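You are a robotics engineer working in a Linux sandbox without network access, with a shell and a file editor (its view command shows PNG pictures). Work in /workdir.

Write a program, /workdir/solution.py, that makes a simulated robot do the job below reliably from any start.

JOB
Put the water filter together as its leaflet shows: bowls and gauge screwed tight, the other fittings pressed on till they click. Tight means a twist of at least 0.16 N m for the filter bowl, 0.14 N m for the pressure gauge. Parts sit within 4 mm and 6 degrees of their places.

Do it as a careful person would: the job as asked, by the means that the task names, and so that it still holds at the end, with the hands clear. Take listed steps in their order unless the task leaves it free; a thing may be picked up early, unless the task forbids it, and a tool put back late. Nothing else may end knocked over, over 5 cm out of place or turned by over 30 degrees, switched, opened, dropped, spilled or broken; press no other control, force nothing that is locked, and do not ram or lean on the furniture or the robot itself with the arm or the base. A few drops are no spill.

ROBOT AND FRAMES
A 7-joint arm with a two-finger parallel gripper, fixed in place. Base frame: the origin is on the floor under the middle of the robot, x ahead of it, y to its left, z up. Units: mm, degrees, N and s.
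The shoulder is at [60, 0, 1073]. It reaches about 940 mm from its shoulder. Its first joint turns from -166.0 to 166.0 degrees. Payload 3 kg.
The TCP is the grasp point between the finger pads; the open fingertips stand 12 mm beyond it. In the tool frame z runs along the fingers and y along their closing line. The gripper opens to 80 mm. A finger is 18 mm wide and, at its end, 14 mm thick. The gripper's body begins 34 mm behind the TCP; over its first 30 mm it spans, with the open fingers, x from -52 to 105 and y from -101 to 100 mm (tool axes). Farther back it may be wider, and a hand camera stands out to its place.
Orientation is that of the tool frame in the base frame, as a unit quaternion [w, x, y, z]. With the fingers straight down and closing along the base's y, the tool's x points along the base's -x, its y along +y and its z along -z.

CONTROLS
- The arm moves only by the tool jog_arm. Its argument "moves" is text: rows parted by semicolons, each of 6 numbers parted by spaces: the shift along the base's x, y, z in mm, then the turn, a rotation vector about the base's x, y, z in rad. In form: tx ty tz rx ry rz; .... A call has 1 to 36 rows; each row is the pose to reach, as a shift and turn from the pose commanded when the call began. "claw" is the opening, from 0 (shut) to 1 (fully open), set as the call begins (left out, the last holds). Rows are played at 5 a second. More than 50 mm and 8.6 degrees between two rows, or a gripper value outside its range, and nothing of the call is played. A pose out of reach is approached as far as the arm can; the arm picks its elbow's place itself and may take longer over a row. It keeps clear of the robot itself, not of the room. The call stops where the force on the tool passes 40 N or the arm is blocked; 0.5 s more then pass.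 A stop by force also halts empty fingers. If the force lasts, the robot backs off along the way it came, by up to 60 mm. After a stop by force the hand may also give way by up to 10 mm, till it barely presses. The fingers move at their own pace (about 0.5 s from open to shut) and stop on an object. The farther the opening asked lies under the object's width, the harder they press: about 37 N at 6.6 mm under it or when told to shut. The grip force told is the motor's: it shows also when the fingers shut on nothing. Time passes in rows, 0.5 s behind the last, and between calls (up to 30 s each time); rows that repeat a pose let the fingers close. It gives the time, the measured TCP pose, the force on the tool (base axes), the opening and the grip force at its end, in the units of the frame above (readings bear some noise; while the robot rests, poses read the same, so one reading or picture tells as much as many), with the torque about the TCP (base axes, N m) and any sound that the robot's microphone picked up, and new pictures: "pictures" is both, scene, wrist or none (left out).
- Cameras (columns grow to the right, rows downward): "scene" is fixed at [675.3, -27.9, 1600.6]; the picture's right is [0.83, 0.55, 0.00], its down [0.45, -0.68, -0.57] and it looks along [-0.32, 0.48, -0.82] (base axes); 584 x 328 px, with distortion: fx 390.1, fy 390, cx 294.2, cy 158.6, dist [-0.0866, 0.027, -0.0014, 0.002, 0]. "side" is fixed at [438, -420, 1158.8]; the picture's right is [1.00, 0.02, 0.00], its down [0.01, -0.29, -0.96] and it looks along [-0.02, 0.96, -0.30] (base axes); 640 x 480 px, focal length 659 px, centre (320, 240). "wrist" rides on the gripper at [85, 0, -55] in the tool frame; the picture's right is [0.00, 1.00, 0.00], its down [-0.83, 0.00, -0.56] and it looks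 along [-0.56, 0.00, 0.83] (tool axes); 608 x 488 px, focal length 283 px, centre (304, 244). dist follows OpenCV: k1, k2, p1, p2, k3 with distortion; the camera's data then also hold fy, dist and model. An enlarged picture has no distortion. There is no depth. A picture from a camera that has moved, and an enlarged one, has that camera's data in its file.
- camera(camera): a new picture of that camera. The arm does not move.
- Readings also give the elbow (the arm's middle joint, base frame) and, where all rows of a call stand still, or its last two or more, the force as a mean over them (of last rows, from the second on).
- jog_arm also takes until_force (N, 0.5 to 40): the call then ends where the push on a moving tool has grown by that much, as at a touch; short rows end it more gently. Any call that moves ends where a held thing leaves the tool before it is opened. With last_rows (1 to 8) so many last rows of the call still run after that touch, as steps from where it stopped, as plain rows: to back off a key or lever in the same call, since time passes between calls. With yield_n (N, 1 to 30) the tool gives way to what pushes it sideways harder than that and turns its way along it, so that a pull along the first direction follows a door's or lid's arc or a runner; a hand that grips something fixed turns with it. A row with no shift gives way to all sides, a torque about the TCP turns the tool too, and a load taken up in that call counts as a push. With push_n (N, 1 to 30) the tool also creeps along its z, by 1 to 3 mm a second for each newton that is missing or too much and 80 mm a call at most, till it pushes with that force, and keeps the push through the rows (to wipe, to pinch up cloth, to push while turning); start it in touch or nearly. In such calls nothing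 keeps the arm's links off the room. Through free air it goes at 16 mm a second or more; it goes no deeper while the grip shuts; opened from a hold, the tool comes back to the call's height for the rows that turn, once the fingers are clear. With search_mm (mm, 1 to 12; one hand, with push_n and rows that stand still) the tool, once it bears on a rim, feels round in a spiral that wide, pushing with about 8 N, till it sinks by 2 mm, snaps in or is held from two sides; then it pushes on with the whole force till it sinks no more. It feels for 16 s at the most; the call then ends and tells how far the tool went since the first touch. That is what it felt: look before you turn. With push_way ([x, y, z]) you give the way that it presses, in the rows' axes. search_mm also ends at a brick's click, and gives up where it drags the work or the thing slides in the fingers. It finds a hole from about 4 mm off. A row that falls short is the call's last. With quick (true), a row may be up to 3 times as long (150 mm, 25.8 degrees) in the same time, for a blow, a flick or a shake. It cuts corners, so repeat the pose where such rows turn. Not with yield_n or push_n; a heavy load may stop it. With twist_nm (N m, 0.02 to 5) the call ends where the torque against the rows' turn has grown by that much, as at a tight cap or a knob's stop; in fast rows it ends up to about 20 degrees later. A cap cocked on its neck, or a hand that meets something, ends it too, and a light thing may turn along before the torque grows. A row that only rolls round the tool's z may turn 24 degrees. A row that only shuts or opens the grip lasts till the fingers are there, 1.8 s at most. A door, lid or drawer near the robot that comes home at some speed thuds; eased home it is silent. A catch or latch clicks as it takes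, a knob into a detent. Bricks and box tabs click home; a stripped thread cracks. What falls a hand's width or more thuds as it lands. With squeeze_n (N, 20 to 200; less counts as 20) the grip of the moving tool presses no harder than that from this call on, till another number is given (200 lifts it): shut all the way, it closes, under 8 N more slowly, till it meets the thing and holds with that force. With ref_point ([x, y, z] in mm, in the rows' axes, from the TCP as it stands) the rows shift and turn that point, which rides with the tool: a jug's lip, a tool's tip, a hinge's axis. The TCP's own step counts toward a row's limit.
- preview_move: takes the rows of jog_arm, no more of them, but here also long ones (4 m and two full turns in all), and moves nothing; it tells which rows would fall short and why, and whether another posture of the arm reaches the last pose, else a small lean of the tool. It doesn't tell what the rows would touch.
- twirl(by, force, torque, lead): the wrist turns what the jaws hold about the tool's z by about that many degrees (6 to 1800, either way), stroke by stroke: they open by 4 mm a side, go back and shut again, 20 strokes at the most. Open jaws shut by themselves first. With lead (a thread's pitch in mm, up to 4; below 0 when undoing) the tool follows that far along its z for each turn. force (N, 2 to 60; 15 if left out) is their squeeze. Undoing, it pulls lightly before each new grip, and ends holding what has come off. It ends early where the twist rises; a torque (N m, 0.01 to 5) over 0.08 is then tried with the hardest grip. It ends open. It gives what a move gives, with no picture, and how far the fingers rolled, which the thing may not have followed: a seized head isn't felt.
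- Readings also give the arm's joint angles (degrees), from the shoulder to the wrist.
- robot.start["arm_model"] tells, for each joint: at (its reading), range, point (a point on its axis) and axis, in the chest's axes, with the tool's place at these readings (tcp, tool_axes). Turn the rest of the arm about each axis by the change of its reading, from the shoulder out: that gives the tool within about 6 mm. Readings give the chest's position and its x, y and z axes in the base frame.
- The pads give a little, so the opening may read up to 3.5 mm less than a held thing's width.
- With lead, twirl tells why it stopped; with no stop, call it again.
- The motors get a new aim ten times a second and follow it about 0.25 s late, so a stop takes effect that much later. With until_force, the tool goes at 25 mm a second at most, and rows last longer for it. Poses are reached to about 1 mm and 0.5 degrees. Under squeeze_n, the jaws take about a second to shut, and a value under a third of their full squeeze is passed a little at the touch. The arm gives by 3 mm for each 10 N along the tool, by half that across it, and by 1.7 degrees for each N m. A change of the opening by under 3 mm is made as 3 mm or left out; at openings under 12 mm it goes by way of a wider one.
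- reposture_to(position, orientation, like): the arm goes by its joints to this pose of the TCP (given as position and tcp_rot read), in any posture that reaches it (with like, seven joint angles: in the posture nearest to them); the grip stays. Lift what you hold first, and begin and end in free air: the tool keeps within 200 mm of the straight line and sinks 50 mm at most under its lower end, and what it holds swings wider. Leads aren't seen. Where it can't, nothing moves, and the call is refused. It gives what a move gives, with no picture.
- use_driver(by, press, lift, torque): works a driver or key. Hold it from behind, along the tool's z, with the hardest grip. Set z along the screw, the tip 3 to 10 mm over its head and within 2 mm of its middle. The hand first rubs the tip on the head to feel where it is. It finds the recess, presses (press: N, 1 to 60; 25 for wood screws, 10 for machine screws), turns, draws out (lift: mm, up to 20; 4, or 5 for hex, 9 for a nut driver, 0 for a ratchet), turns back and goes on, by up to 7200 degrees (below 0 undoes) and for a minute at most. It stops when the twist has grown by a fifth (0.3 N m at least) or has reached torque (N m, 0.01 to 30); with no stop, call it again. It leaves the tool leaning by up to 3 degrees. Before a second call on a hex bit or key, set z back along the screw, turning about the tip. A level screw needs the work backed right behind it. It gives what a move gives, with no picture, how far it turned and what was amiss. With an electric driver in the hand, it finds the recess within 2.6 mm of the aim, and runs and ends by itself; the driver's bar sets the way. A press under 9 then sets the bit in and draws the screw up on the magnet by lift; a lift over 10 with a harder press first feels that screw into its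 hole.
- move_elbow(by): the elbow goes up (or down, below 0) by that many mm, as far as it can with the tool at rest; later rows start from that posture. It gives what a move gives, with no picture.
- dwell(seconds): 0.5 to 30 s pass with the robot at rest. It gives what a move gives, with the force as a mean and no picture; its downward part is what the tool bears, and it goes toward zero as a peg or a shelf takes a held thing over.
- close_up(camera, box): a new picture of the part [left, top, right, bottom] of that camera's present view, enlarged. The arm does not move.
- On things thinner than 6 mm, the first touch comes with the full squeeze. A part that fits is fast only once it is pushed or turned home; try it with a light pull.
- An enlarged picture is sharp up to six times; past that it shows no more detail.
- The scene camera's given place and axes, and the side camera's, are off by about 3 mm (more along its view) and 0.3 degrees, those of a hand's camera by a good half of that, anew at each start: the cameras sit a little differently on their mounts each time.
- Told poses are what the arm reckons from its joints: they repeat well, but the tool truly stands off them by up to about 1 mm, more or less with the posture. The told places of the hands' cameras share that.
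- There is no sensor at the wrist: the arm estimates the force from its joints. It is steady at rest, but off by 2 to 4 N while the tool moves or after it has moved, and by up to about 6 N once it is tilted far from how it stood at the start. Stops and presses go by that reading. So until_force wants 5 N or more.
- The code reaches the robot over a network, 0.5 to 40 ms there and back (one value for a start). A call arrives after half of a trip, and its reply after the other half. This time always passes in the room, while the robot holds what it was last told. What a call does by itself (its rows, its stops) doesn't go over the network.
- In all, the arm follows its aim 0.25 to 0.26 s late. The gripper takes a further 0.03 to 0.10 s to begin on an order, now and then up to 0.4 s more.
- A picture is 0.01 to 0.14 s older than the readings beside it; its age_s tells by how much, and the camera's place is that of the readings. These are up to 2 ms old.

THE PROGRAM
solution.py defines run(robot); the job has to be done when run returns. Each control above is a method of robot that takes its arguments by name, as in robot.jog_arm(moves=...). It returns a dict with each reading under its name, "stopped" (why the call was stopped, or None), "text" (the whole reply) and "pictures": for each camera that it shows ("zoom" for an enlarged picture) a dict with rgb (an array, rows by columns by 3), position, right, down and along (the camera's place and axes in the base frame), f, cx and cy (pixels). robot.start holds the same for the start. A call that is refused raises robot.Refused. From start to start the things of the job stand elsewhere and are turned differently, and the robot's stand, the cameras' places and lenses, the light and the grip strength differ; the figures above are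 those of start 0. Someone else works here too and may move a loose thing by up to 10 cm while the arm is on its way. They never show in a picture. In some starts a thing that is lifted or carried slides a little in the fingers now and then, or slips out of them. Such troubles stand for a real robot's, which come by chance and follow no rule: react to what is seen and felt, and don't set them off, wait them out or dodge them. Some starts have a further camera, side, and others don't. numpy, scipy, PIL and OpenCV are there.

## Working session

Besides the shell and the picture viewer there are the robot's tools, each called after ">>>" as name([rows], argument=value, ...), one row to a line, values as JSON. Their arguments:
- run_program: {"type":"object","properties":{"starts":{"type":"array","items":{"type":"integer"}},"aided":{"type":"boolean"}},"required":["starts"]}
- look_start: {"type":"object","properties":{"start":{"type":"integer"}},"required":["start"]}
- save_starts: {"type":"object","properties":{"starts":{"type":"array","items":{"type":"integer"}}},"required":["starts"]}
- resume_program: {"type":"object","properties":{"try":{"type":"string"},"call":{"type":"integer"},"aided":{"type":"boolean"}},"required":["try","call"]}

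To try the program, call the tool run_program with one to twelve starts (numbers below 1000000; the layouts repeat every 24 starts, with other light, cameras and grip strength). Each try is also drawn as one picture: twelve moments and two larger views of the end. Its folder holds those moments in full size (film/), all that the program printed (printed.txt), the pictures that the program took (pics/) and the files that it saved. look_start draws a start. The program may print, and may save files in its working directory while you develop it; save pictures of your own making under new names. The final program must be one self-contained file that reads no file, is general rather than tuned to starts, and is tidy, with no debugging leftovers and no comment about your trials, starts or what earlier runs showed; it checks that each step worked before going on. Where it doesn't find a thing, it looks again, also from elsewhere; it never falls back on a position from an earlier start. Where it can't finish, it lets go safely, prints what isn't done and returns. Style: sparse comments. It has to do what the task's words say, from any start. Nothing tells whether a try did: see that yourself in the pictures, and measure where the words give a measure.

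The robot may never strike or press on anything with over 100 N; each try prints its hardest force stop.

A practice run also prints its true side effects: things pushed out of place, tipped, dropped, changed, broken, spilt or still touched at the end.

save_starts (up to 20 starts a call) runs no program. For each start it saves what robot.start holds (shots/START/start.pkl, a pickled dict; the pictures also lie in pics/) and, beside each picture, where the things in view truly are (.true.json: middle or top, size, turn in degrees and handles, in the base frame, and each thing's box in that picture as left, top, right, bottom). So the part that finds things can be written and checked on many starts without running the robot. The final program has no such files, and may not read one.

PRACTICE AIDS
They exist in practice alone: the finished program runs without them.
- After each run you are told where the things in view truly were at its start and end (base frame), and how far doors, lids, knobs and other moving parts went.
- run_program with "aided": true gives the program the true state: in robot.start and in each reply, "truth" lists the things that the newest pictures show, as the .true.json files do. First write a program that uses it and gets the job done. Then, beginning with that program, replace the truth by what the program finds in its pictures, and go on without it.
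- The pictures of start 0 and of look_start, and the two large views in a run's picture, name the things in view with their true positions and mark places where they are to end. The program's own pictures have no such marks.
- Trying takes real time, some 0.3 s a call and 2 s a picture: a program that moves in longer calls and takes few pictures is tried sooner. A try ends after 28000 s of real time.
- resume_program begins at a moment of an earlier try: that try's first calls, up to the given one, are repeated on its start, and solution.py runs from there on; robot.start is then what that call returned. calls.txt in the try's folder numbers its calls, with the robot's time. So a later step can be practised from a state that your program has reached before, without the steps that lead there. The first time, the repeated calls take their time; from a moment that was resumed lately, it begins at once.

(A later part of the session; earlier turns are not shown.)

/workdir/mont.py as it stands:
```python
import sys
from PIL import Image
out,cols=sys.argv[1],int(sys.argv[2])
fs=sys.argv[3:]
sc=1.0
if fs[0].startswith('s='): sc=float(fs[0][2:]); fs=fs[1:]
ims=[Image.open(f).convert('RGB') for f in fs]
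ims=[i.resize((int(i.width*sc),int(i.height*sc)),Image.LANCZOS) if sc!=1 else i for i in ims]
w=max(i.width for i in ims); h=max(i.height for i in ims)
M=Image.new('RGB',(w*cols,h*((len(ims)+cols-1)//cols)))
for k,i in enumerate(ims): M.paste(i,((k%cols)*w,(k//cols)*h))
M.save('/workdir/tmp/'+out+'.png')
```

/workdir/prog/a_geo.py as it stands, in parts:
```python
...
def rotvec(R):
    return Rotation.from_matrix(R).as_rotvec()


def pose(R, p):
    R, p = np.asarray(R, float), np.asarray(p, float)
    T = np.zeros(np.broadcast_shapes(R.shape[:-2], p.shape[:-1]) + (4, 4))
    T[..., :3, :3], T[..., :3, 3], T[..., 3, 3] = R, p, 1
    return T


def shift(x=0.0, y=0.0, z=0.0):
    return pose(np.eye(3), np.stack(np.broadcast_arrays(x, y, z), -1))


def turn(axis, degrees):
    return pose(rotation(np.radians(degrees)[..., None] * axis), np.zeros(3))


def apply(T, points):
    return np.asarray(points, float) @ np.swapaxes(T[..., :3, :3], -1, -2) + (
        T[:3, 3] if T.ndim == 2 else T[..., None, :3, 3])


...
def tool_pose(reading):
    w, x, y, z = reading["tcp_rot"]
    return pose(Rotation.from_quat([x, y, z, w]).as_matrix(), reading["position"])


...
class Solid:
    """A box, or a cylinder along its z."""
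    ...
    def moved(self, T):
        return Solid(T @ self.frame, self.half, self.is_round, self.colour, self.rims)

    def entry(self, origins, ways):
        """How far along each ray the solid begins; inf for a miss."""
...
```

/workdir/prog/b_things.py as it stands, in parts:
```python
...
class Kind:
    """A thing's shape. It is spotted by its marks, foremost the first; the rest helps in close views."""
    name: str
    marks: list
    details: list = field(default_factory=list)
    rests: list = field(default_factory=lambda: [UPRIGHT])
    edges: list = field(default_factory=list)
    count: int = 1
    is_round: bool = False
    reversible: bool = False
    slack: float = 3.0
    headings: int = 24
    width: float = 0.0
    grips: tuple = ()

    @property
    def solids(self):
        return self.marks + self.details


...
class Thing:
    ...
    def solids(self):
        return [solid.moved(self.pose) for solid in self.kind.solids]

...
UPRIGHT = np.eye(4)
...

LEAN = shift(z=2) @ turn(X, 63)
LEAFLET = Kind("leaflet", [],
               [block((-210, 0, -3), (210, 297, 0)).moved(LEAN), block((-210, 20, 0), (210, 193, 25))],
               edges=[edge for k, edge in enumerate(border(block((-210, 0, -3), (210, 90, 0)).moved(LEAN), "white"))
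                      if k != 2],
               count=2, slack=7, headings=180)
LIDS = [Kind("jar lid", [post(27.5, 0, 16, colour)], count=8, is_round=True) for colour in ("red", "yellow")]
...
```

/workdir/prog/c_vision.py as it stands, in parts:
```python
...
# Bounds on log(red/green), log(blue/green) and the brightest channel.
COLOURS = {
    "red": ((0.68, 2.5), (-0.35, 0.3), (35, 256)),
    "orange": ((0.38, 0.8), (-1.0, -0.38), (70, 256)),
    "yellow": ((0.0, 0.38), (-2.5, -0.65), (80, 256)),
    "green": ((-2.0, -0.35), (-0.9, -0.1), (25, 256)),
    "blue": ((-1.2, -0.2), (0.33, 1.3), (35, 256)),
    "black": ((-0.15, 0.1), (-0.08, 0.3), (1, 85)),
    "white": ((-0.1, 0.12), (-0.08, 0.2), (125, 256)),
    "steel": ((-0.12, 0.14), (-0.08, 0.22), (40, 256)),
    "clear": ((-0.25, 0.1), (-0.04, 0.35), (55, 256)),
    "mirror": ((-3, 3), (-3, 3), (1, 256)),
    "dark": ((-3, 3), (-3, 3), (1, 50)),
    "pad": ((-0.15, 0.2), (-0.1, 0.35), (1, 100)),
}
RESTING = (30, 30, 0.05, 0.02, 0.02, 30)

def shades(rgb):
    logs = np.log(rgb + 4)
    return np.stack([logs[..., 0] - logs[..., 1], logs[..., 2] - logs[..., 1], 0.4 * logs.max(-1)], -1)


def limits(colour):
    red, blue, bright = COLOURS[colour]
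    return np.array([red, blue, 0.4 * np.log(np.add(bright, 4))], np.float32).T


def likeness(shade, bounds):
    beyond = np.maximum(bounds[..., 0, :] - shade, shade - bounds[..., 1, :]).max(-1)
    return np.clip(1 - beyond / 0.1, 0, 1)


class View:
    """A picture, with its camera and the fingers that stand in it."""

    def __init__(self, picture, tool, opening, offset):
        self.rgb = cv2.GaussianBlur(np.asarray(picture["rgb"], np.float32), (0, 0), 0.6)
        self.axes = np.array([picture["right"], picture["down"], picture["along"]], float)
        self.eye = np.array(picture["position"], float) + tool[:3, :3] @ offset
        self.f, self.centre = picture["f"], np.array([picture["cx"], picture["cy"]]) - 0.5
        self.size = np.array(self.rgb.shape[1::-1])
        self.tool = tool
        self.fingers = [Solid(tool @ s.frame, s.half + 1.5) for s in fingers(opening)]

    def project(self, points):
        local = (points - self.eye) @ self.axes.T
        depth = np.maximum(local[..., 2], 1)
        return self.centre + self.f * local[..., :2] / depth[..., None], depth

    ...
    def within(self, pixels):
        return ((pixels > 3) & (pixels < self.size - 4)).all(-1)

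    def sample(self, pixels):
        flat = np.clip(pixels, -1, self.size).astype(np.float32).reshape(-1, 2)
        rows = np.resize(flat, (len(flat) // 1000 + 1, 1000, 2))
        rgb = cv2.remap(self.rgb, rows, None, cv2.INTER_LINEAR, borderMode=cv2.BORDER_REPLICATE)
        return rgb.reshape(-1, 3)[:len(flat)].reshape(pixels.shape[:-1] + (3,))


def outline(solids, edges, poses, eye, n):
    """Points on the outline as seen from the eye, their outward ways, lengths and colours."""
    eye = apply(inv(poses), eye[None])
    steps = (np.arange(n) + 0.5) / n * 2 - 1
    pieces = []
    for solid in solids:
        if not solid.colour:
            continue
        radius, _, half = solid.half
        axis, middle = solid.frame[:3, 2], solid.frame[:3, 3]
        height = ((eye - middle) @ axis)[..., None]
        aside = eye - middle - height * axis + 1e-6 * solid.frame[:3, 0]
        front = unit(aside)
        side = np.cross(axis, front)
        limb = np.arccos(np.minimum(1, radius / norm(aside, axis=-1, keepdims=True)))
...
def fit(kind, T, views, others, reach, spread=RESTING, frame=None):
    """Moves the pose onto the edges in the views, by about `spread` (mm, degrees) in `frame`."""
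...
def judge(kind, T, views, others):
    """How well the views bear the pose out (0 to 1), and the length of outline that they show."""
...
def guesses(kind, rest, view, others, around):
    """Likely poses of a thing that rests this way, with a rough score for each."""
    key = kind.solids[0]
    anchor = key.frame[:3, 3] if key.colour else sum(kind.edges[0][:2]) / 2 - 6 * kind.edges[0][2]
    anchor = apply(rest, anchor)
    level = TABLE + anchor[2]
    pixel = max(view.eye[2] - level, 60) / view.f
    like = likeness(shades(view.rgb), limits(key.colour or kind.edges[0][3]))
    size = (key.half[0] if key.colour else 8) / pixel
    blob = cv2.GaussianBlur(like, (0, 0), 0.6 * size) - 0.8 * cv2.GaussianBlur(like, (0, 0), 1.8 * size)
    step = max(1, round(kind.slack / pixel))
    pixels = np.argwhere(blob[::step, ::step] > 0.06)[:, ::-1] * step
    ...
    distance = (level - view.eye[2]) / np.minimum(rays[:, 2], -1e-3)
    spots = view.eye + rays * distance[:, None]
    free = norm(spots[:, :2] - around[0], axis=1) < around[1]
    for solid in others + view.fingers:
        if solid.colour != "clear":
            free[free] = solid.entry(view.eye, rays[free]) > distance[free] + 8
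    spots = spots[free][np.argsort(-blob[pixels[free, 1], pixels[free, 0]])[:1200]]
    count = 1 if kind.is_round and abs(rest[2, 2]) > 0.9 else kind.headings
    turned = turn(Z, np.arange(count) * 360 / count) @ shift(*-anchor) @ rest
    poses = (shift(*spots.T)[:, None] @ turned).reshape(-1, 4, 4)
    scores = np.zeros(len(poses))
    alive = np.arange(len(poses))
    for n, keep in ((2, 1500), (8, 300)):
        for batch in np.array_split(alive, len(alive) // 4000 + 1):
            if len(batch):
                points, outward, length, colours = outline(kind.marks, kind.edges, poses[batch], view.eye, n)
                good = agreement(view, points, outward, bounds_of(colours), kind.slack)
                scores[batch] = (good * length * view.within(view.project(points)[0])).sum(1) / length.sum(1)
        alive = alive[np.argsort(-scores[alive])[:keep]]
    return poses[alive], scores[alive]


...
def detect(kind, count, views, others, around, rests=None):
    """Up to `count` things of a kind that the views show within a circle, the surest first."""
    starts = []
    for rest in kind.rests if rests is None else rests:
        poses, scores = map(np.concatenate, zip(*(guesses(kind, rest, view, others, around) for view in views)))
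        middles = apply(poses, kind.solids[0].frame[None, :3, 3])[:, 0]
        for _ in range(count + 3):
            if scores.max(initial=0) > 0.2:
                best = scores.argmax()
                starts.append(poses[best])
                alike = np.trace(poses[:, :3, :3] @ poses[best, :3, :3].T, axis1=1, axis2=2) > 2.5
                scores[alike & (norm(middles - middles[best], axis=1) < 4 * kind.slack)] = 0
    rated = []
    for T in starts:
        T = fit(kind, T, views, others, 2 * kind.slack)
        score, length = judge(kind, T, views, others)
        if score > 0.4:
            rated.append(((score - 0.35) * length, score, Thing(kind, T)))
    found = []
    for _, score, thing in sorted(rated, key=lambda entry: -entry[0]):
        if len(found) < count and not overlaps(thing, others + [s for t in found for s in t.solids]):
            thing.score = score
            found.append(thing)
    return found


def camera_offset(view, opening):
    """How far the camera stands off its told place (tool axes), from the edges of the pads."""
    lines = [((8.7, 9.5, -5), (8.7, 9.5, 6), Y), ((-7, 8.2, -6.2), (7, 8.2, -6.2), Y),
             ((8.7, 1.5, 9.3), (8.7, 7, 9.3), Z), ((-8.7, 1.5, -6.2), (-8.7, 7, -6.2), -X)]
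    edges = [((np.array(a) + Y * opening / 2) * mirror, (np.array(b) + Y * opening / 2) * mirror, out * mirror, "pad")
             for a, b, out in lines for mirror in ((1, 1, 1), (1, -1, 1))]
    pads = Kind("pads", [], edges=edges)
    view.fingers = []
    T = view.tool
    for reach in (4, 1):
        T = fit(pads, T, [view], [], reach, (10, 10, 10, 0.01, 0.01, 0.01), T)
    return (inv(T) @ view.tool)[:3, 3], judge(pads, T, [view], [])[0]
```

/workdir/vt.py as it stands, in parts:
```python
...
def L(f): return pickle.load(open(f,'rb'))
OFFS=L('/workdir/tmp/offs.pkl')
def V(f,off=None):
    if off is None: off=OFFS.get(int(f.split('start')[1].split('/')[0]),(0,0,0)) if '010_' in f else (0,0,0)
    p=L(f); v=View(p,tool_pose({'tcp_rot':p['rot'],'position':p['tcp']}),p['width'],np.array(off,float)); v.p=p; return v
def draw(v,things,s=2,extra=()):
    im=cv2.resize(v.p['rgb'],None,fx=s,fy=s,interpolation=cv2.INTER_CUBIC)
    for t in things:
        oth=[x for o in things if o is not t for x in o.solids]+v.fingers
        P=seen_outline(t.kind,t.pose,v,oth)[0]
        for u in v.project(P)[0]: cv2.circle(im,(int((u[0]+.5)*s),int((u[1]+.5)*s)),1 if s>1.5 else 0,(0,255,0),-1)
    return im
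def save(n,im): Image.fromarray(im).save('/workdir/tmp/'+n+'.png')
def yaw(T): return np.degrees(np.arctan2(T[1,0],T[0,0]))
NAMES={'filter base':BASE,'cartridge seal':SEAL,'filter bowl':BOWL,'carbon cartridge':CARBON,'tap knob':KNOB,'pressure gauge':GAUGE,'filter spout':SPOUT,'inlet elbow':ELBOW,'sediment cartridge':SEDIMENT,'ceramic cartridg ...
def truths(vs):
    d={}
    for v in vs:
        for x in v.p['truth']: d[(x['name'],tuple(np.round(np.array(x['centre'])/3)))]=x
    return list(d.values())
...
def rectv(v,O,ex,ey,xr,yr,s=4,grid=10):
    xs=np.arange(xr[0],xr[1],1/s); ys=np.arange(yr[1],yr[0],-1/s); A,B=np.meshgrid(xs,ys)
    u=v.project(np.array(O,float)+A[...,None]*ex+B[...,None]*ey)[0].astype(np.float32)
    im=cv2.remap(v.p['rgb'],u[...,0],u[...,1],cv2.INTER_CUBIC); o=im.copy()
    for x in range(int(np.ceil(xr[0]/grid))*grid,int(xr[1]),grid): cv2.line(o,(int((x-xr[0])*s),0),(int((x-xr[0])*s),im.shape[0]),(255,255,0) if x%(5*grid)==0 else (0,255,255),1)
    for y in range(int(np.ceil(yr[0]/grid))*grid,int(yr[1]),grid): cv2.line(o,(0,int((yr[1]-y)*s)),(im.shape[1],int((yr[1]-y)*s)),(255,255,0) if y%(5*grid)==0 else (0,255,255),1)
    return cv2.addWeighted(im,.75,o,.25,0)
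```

```bash
cd /workdir; python3 - <<'E'
s=open('prog/c_vision.py').read()
a=s.index('COLOURS = {'); b=s.index('RESTING')
s=s[:a]+'''COLOURS = {
    "red": ((0.66, 2.5), (-0.42, 0.2), (30, 999)),
    "orange": ((0.4, 0.72), (-1.0, -0.44), (65, 999)),
    "yellow": ((0.0, 0.36), (-2.5, -0.7), (80, 999)),
    "green": ((-2.0, -0.35), (-1.0, -0.15), (25, 999)),
    "blue": ((-1.2, -0.17), (0.24, 1.3), (30, 999)),
    "black": ((-0.12, 0.11), (-0.09, 0.2), (1, 85)),
    "white": ((-0.08, 0.09), (-0.12, 0.08), (125, 999)),
    "steel": ((-0.1, 0.1), (-0.1, 0.14), (55, 999)),
    "clear": ((-0.25, 0.11), (-0.1, 0.3), (50, 999)),
    "pad": ((-0.15, 0.15), (-0.15, 0.2), (1, 100)),
    "dark": ((-3, 3), (-3, 3), (1, 45)),
    "mirror": ((-3, 3), (-3, 3), (1, 999)),
}
'''+s[b:]
s=s.replace('''    def __init__(self, picture, tool, opening, offset):
        self.rgb = cv2.GaussianBlur(np.asarray(picture["rgb"], np.float32), (0, 0), 0.6)
''','''    def __init__(self, picture, tool, opening, offset, gain):
        self.rgb = cv2.GaussianBlur(np.asarray(picture["rgb"], np.float32) * np.float32(gain), (0, 0), 0.6)
''')
s=s.replace('def camera_offset(','''def white_gain(view, opening):
    """The gains that make the fingers' white a neutral grey."""
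    spots = [(8.7, side * (opening / 2 + 12), z) for side in (-1, 1) for z in np.arange(-3, 6)]
    return 165 / np.median(view.sample(view.project(apply(view.tool, spots))[0]), 0)


def camera_offset(''')
open('prog/c_vision.py','w').write(s)
s=open('vt.py').read()
s=s.replace("p=L(f); v=View(p,tool_pose({'tcp_rot':p['rot'],'position':p['tcp']}),p['width'],np.array(off,float)); v.p=p; return v",
"p=L(f); a=(p,tool_pose({'tcp_rot':p['rot'],'position':p['tcp']}),p['width'],np.array(off,float))\n    if gain is None: gain=white_gain(View(*a,1),p['width'])\n    v=View(*a,gain); v.p=p; return v").replace("def V(f,off=None)","def V(f,off=None,gain=None)")
s+='''
CENTRE={BASE:(0,0,40),SEAL:(0,0,6),BOWL:(0,0,66),CARBON:(0,0,47),SEDIMENT:(0,0,47),CERAMIC:(0,0,47),KNOB:(0,0,12),GAUGE:(0,0,14),CAP:(0,0,10),SPOUT:(29.5,0,73),ELBOW:(7,0,16)}
'''
open('vt.py','w').write(s)
E
cat > t1.py <<'E'
exec(open('/workdir/vt.py').read())
ims=[]
for s in map(int,sys.argv[1:]):
    vs=[V(f'runs/010_start{s}/s{k}.pkl') for k in range(3)]
    ts=truths(vs)
    things=[]; around=(np.zeros(2),1100); t0=time.time(); out=[]
    for k in [BASE,LEAFLET,*LIDS,CERAMIC,SEDIMENT,CARBON,BOWL,SEAL,KNOB,CAP,ELBOW,GAUGE,SPOUT]:
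        f=detect(k,k.count,vs,[x for t in things for x in t.solids],around,k.rests[:2 if k in (BOWL,ELBOW) else 1])
        things+=f
        if k is BASE: around=(f[0].pose[:2,3],900)
        if k is LEAFLET: around=(around[0],520)
        if k in CENTRE:
            tt=[x['centre'] for x in ts if NAMES.get(x['name']) is k]
            e=[min(norm(apply(t.pose,CENTRE[k])-c) for c in tt) for t in f]
            out.append(k.name[-4:]+' '+','.join(f'{t.score:.2f}'[1:]+(f'!{x:.0f}' if x>5 else '') for t,x in zip(f,e))+('MISS' if len(f)<k.count else ''))
        else: out.append(k.name[:3]+f' {len(f)}'+(str([round(float(t.score),2) for t in f]) if k is LEAFLET else ''))
    print(s,f'{time.time()-t0:.0f}s',' '.join(out),flush=True)
    ims.append(draw(vs[0],things,1)[:330]); ims.append(draw(vs[1],things,1)[:330])
ims+=[ims[0]*0]*(-len(ims)%4)
save('v'+sys.argv[1],np.vstack([np.hstack(ims[i:i+4]) for i in range(0,len(ims),4)]))
E
export OMP_NUM_THREADS=1; python3 t1.py 24 25 26 27 28 29 & python3 t1.py 30 31 32 33 34 35; wait
```

```text
24 18s base .77 lea 1[0.97] jar 3 jar 3 idge .64 idge .97 idge .41 bowl .95,.82,.68 seal .97,.97,.96 knob .95  cap .92 lbow .93 auge .57 pout .66
30 18s base .80 lea 1[0.95] jar 3 jar 3 idge .96 idge .75 idge .81 bowl .80,.79,.70 seal .96,.95,.95 knob .97  cap .92 lbow .73 auge .71 pout .74
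25 17s base .85 lea 1[0.88] jar 3 jar 3 idge .97 idge .88 idge .87 bowl .81,.81,.67 seal .95,.95,.95 knob .97  cap .94 lbow .95 auge .70 pout .68
31 18s base .78 lea 1[0.94] jar 3 jar 3 idge .88 idge .80 idge .82 bowl .92,.76,.61 seal .97,.97,.97 knob .96  cap .94 lbow .80 auge .73 pout .63
26 17s base .71 lea 1[0.98] jar 3 jar 3 idge .93 idge .91 idge .66 bowl .68,.66,.67 seal .96,.95,.90 knob .88  cap .88 lbow .92 auge .48 pout .65
32 16s base .77 lea 1[0.98] jar 3 jar 3 idge .92 idge .85 idge .79 bowl .86,.69,.64 seal .97,.95,.95 knob .78  cap .81 lbow .77 auge .73 pout .72
27 15s base .76 lea 1[0.91] jar 3 jar 3 idge .92 idge .92 idge .89 bowl .93,.78MISS seal .97,.97,.92 knob .97  cap .96 lbow .93 auge .62 pout .67
33 16s base .81 lea 1[0.99] jar 3 jar 3 idge .93 idge .82 idge .67 bowl .77,.79,.86 seal .97,.96,.96 knob .94  cap .94 lbow .85 auge .64 pout .62
28 17s base .80 lea 1[0.84] jar 3 jar 3 idge .88 idge .81 idge .65 bowl .83,.82,.55 seal .97,.97,.95 knob .96  cap .95 lbow .93 auge .68 pout .68
34 17s base .80 lea 1[0.99] jar 3 jar 3 idge .95 idge .78 idge .82 bowl .80,.78,.71 seal .97,.97,.97 knob .94  cap .88 lbow .94 auge .67 pout .71
29 16s base .81 lea 1[0.96] jar 3 jar 3 idge .93 idge .94 idge .72 bowl .84,.72,.72 seal .96,.97,.94 knob .84  cap .90 lbow .88 auge .55 pout .68
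35 15s base .77 lea 2[0.81, 0.5] jar 3 jar 2 idge .84 idge .89 idge MISS bowl .81,.75MISS seal .92,.95,.95 knob MISS  cap .91 lbow MISS auge .59 pout .63
```

```bash
cd /workdir; python3 mont.py v 4 s=0.6 runs/010_start{24,25,26,28,29,30,31,32,33,34,35,27}/s0.png
```

```text
(no output)
```

View /workdir/tmp/v.png

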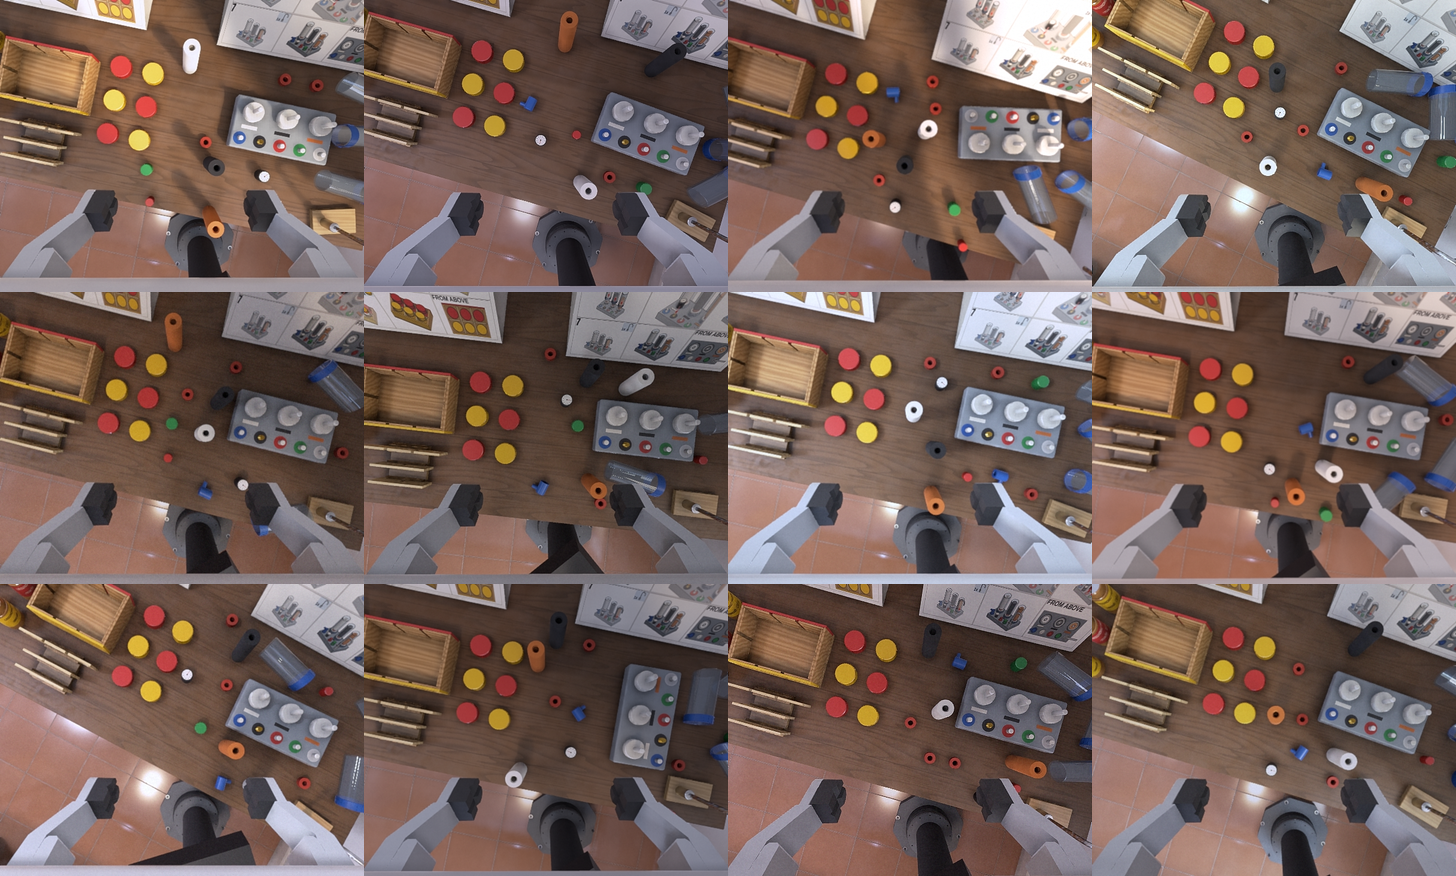

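```bash
cd /workdir; python3 - <<'E'
s=open('prog/c_vision.py').read()
a=s.index('    key = kind.solids[0]\n    anchor'); b=s.index('    turned = turn(Z, np.arange(count)')
s=s[:a]+'''    key = kind.marks[0].moved(rest)
    anchor = key.frame[:3, 3]
    level = TABLE + anchor[2]
    pixel = max(view.eye[2] - level, 60) / view.f
    like = likeness(shades(view.rgb), limits(key.colour))
    near, wide = (cv2.GaussianBlur(like, (0, 0), min(30, k * key.half[0] / pixel)) for k in (0.6, 1.8))
    step = max(1, round(kind.slack / pixel))
    pixels = np.argwhere(near[::step, ::step] > 0.015)[:, ::-1] * step
    rays = view.rays(pixels)
    distance = (level - view.eye[2]) / np.minimum(rays[:, 2], -1e-3)
    spots = view.eye + rays * distance[:, None]
    free = norm(spots[:, :2] - around[0], axis=1) < around[1]
    for solid in others + view.fingers:
        if solid.colour != "clear":
            free[free] = solid.entry(view.eye, rays[free]) > distance[free] + 8
    count = 1 if kind.is_round and abs(rest[2, 2]) > 0.9 else kind.headings
    stands_out = (near - 0.8 * wide)[pixels[free, 1], pixels[free, 0]]
    spots = spots[free][np.argsort(-stands_out)[:max(1000, 30000 // count)]]
'''+s[b:]
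s=s.replace('"black": ((-0.12, 0.11), (-0.09, 0.2), (1, 85))','"black": ((-0.12, 0.12), (-0.1, 0.2), (1, 95))')
s=s.replace('if score > 0.4:','if score > kind.sure:')
s=s.replace('''    for solid in solids:
        if not solid.colour:''','''    for solid in solids:
        if not (solid.colour and solid.is_round):''')
open('prog/c_vision.py','w').write(s)
s=open('prog/b_things.py').read()
s=s.replace('    slack: float = 3.0\n','    slack: float = 3.0\n    sure: float = 0.4\n')
s=s.replace('''LEAFLET = Kind("leaflet", [],
''','''LEAFLET = Kind("leaflet", [Solid(LEAN @ shift(195, 12, -1), np.array([10, 10, 1]), colour="white")],
''').replace('count=2, slack=7, headings=180','count=2, slack=7, sure=0.65, headings=180')
open('prog/b_things.py','w').write(s)
E
export OMP_NUM_THREADS=1; python3 t1.py 24 25 26 27 28 29 & python3 t1.py 30 31 32 33 34 35; wait
cat > lay.py <<'E'
import json,numpy as np,pickle
def layout(s):
    d={}
    for c in ('scene','wrist','side'):
        try: t=json.load(open(f'/workdir/shots/{s}/pics/000_{c}.true.json'))['things']
        except FileNotFoundError: continue
        for x in t: d[(x['name'],tuple(x['centre']))]=x
    return list(d.values())
if __name__=='__main__':
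    A=[];S=[]
    for s in range(24):
        ts=layout(s); b=[x for x in ts if x['name']=='filter base'][0]; c=np.array(b['centre'][:2])-[60,0]; r=np.linalg.norm(c); e=c/r; n=np.array([-e[1],e[0]])
        P=np.array([[(np.array(x['centre'][:2])-[60,0]-c)@v for v in (e,n)] for x in ts if x['name']!='jar lid'])
        sc=pickle.load(open(f'/workdir/shots/{s}/start.pkl','rb'))['pictures']['scene']; h=np.array(sc['position'])+np.array(sc['along'])*(730-sc['position'][2])/sc['along'][2]
        print(s,len(P),round(r),round((b['yaw']+90-np.degrees(np.arctan2(c[1],c[0]))+180)%360-180),P.min(0).round(),P.max(0).round(),np.round([(h[:2]-[60,0]-c)@v for v in (e,n)]),end=' | ' if s%2==0 else '\n')
E
python3 lay.py
```

```text
24 20s base .77 lea 1[0.97] jar 3 jar 3 idge .64 idge .97 idge .53 bowl .95,.82,.68 seal .97,.97,.96 knob .95  cap .92 lbow .93 auge .60 pout .66
30 20s base .80 lea 1[0.95] jar 3 jar 3 idge .96 idge .75 idge .83 bowl .80,.79,.70 seal .96,.95,.95 knob .97  cap .92 lbow .73 auge .74 pout .74
25 19s base .85 lea 1[0.88] jar 3 jar 3 idge .97 idge .88 idge .90 bowl .81,.81,.67 seal .95,.95,.95 knob .97  cap .94 lbow .95 auge .71 pout .68
31 20s base .78 lea 1[0.94] jar 3 jar 3 idge .88 idge .80 idge .87 bowl .92,.76,.61 seal .97,.97,.97 knob .96  cap .94 lbow .80 auge .76 pout .63
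26 21s base .72 lea 1[0.98] jar 3 jar 3 idge .93 idge .91 idge .72 bowl .68,.66,.67 seal .96,.95,.90 knob .88  cap .88 lbow .92 auge .49 pout .65
32 21s base .77 lea 1[0.98] jar 3 jar 3 idge .92 idge .85 idge .81 bowl .86,.69,.64 seal .97,.95,.95 knob .78  cap .81 lbow .77 auge .75 pout .72
27 20s base .76 lea 1[0.91] jar 3 jar 3 idge .92 idge .92 idge .92 bowl .93,.78,.48 seal .97,.97,.92 knob .97  cap .96 lbow .93 auge .66 pout .67
33 21s base .80 lea 1[0.99] jar 3 jar 3 idge .93 idge .82 idge .73 bowl .77,.79,.86 seal .97,.96,.96 knob .94  cap .94 lbow .85 auge .67 pout .62
28 20s base .80 lea 1[0.84] jar 3 jar 3 idge .88 idge .81 idge .70 bowl .83,.82,.55 seal .97,.97,.95 knob .96  cap .95 lbow .93 auge .71 pout .68
34 21s base .79 lea 1[0.99] jar 3 jar 3 idge .95 idge .78 idge .86 bowl .80,.78,.71 seal .97,.97,.97 knob .94  cap .88 lbow .94 auge .70 pout .71
29 20s base .80 lea 1[0.96] jar 3 jar 3 idge .93 idge .94 idge .76 bowl .84,.72,.72 seal .96,.97,.94 knob .84  cap .90 lbow .88 auge .57 pout .68
35 21s base .77 lea 1[0.81] jar 3 jar 3 idge .84 idge .89 idge .83 bowl .76,.81,.75 seal .92,.95,.95 knob .93  cap .91 lbow .86 auge .61 pout .63
0 15 664 -4 [-244. -216.] [140. 332.] [-118.  103.] | 1 16 636 -12 [-244. -228.] [203. 316.] [108. 149.]
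2 16 620 -173 [-311. -228.] [107. 335.] [-70. -60.] | 3 15 723 -14 [-233. -277.] [165. 250.] [-72.  97.]
4 16 644 -18 [-240. -293.] [159. 324.] [-76. -79.] | 5 15 615 -4 [-233. -273.] [173. 310.] [ 77. 209.]
6 16 565 5 [-245. -292.] [151. 282.] [ 14. -62.] | 7 15 664 -4 [-231. -257.] [131. 248.] [-119.   64.]
8 15 612 0 [-248. -212.] [159. 246.] [-31. -36.] | 9 16 571 -14 [-248. -246.] [246. 265.] [ -14. -115.]
10 15 644 89 [-243. -252.] [168. 302.] [ 61. 123.] | 11 16 670 -8 [-249. -233.] [146. 253.] [-77.  99.]
12 16 581 -7 [-195. -245.] [180. 319.] [-3. -9.] | 13 16 719 -15 [-263. -274.] [121. 399.] [ 53. 103.]
14 15 630 -4 [-240. -243.] [134. 276.] [-17. 197.] | 15 15 752 156 [-276. -234.] [110. 317.] [ -73. -206.]
16 15 679 -13 [-266. -206.] [159. 298.] [-91. 119.] | 17 16 615 -4 [-218. -243.] [156. 226.] [  16. -229.]
18 16 664 -4 [-223. -244.] [121. 296.] [-106.  -65.] | 19 15 691 -17 [-262. -222.] [164. 325.] [ 30. 247.]
20 15 728 -12 [-240. -227.] [145. 283.] [ 81. 171.] | 21 16 614 -6 [-259. -247.] [139. 356.] [-124.  -13.]
22 15 704 -2 [-220. -231.] [145. 365.] [ 30. 126.] | 23 15 755 -38 [-329. -251.] [ 88. 338.] [-36. 136.]
```

```bash
cd /workdir; cat > t3.py <<'E'
exec(open('/workdir/vt.py').read())
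ims=[]
for s in (30,29,27):
    vs=[V(f'runs/010_start{s}/s{k}.pkl') for k in range(3)]
    f=detect(LEAFLET,1,vs,[],(np.zeros(2),1500)); T=f[0].pose
    T2=fit(LEAFLET,T,vs,[],6,(9,9,3,9,9,9),T); print(np.round(np.degrees(rotvec((inv(T)@T2)[:3,:3])),1),(inv(T)@T2)[:3,3])
    LEAFLET.sure=0.2
    g=detect(LEAFLET,3,vs,f[0].solids,(np.zeros(2),1500)); print([(round(t.score,2),(inv(T)@t.pose)[:3,3],round(yaw(inv(T)@t.pose))) for t in g])
    LEAFLET.sure=.65
    ims.append(draw(vs[0],f+g,1)[:200]); ims.append(cv2.resize(rectv(vs[0],T[:3,3],T[:3,0],T[:3,1],(-900,12),(-100,200),1,grid=50),(608,200)))
save('v',np.vstack([np.hstack(ims[i:i+2]) for i in (0,2,4)]))
E
python3 t3.py
```

```text
[-2.4 -0.2 -0. ] [ 0.06 -1.62  3.36]
[]
[-1.7 -0.1 -0. ] [ 0.01 -1.72  3.2 ]
[]
[-1.5 -0.1 -0. ] [ 0.08 -1.78  3.27]
[]
```

View /workdir/tmp/v.png

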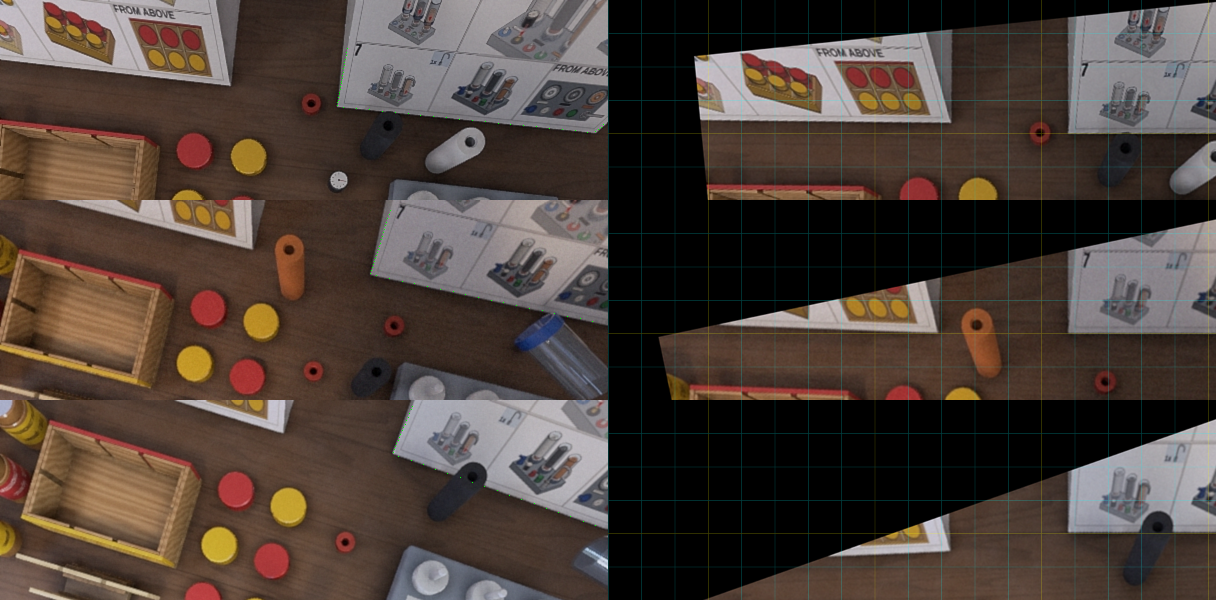

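```bash
cd /workdir; python3 - <<'E'
s=open('prog/c_vision.py').read()
s=s.replace('''                scores[batch] = (good * length * view.within(view.project(points)[0])).sum(1) / length.sum(1)
''','''                shown = length * view.within(view.project(points)[0])
                scores[batch] = (good * shown).sum(1) / np.maximum(shown.sum(1), 0.6 * length.sum(1))
''')
open('prog/c_vision.py','w').write(s)
s=open('prog/b_things.py').read()
s=s.replace('LEAN = shift(z=2) @ turn(X, 63)','LEAN = shift(z=5) @ turn(X, 61)')
open('prog/b_things.py','w').write(s)
E
cat > t3.py <<'E'
exec(open('/workdir/vt.py').read())
for s in (30,29,27):
    vs=[V(f'runs/010_start{s}/s{k}.pkl') for k in range(3)]
    f=detect(LEAFLET,1,vs,[],(np.zeros(2),1500)); T=f[0].pose
    P,sc=guesses(LEAFLET,UPRIGHT,vs[0],[],(np.zeros(2),1500))
    d=(inv(T)@P)[:,:3,3]; m=d[:,0]<-400
    print(sc[:3],m.sum(),sc[m][:3],d[m][:3])
    T2=fit(LEAFLET,T@shift(-605,{30:15,29:5,27:-25}[s]),vs,[],14); print(judge(LEAFLET,T2,vs,[]),(inv(T)@T2)[:3,3])
E
python3 t3.py
```

```text
[1.   1.   0.98] 45 [0.97 0.97 0.97] [[-713.1    15.8     0.01]
 [-713.03   22.61    0.01]
 [-720.4    20.83    0.01]]
(np.float64(0.9439110144232364), np.float64(472.4595892318926)) [-594.5    17.79   -0.  ]
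[1.   1.   0.99] 23 [1.   1.   0.99] [[-618.85    6.12   -0.03]
 [-617.55    6.79   -0.03]
 [-611.39    8.09   -0.03]]
(np.float64(0.8844683216331881), np.float64(432.001067806686)) [-613.34    7.42   -0.  ]
[0.93 0.93 0.86] 25 [0.7  0.68 0.6 ] [[-585.65  -41.76   -0.05]
 [-586.94  -42.65   -0.05]
 [-590.01  -42.93   -0.05]]
(np.float64(0.8927012744642912), np.float64(360.54777219238315)) [-594.68  -37.22   -0.  ]
```

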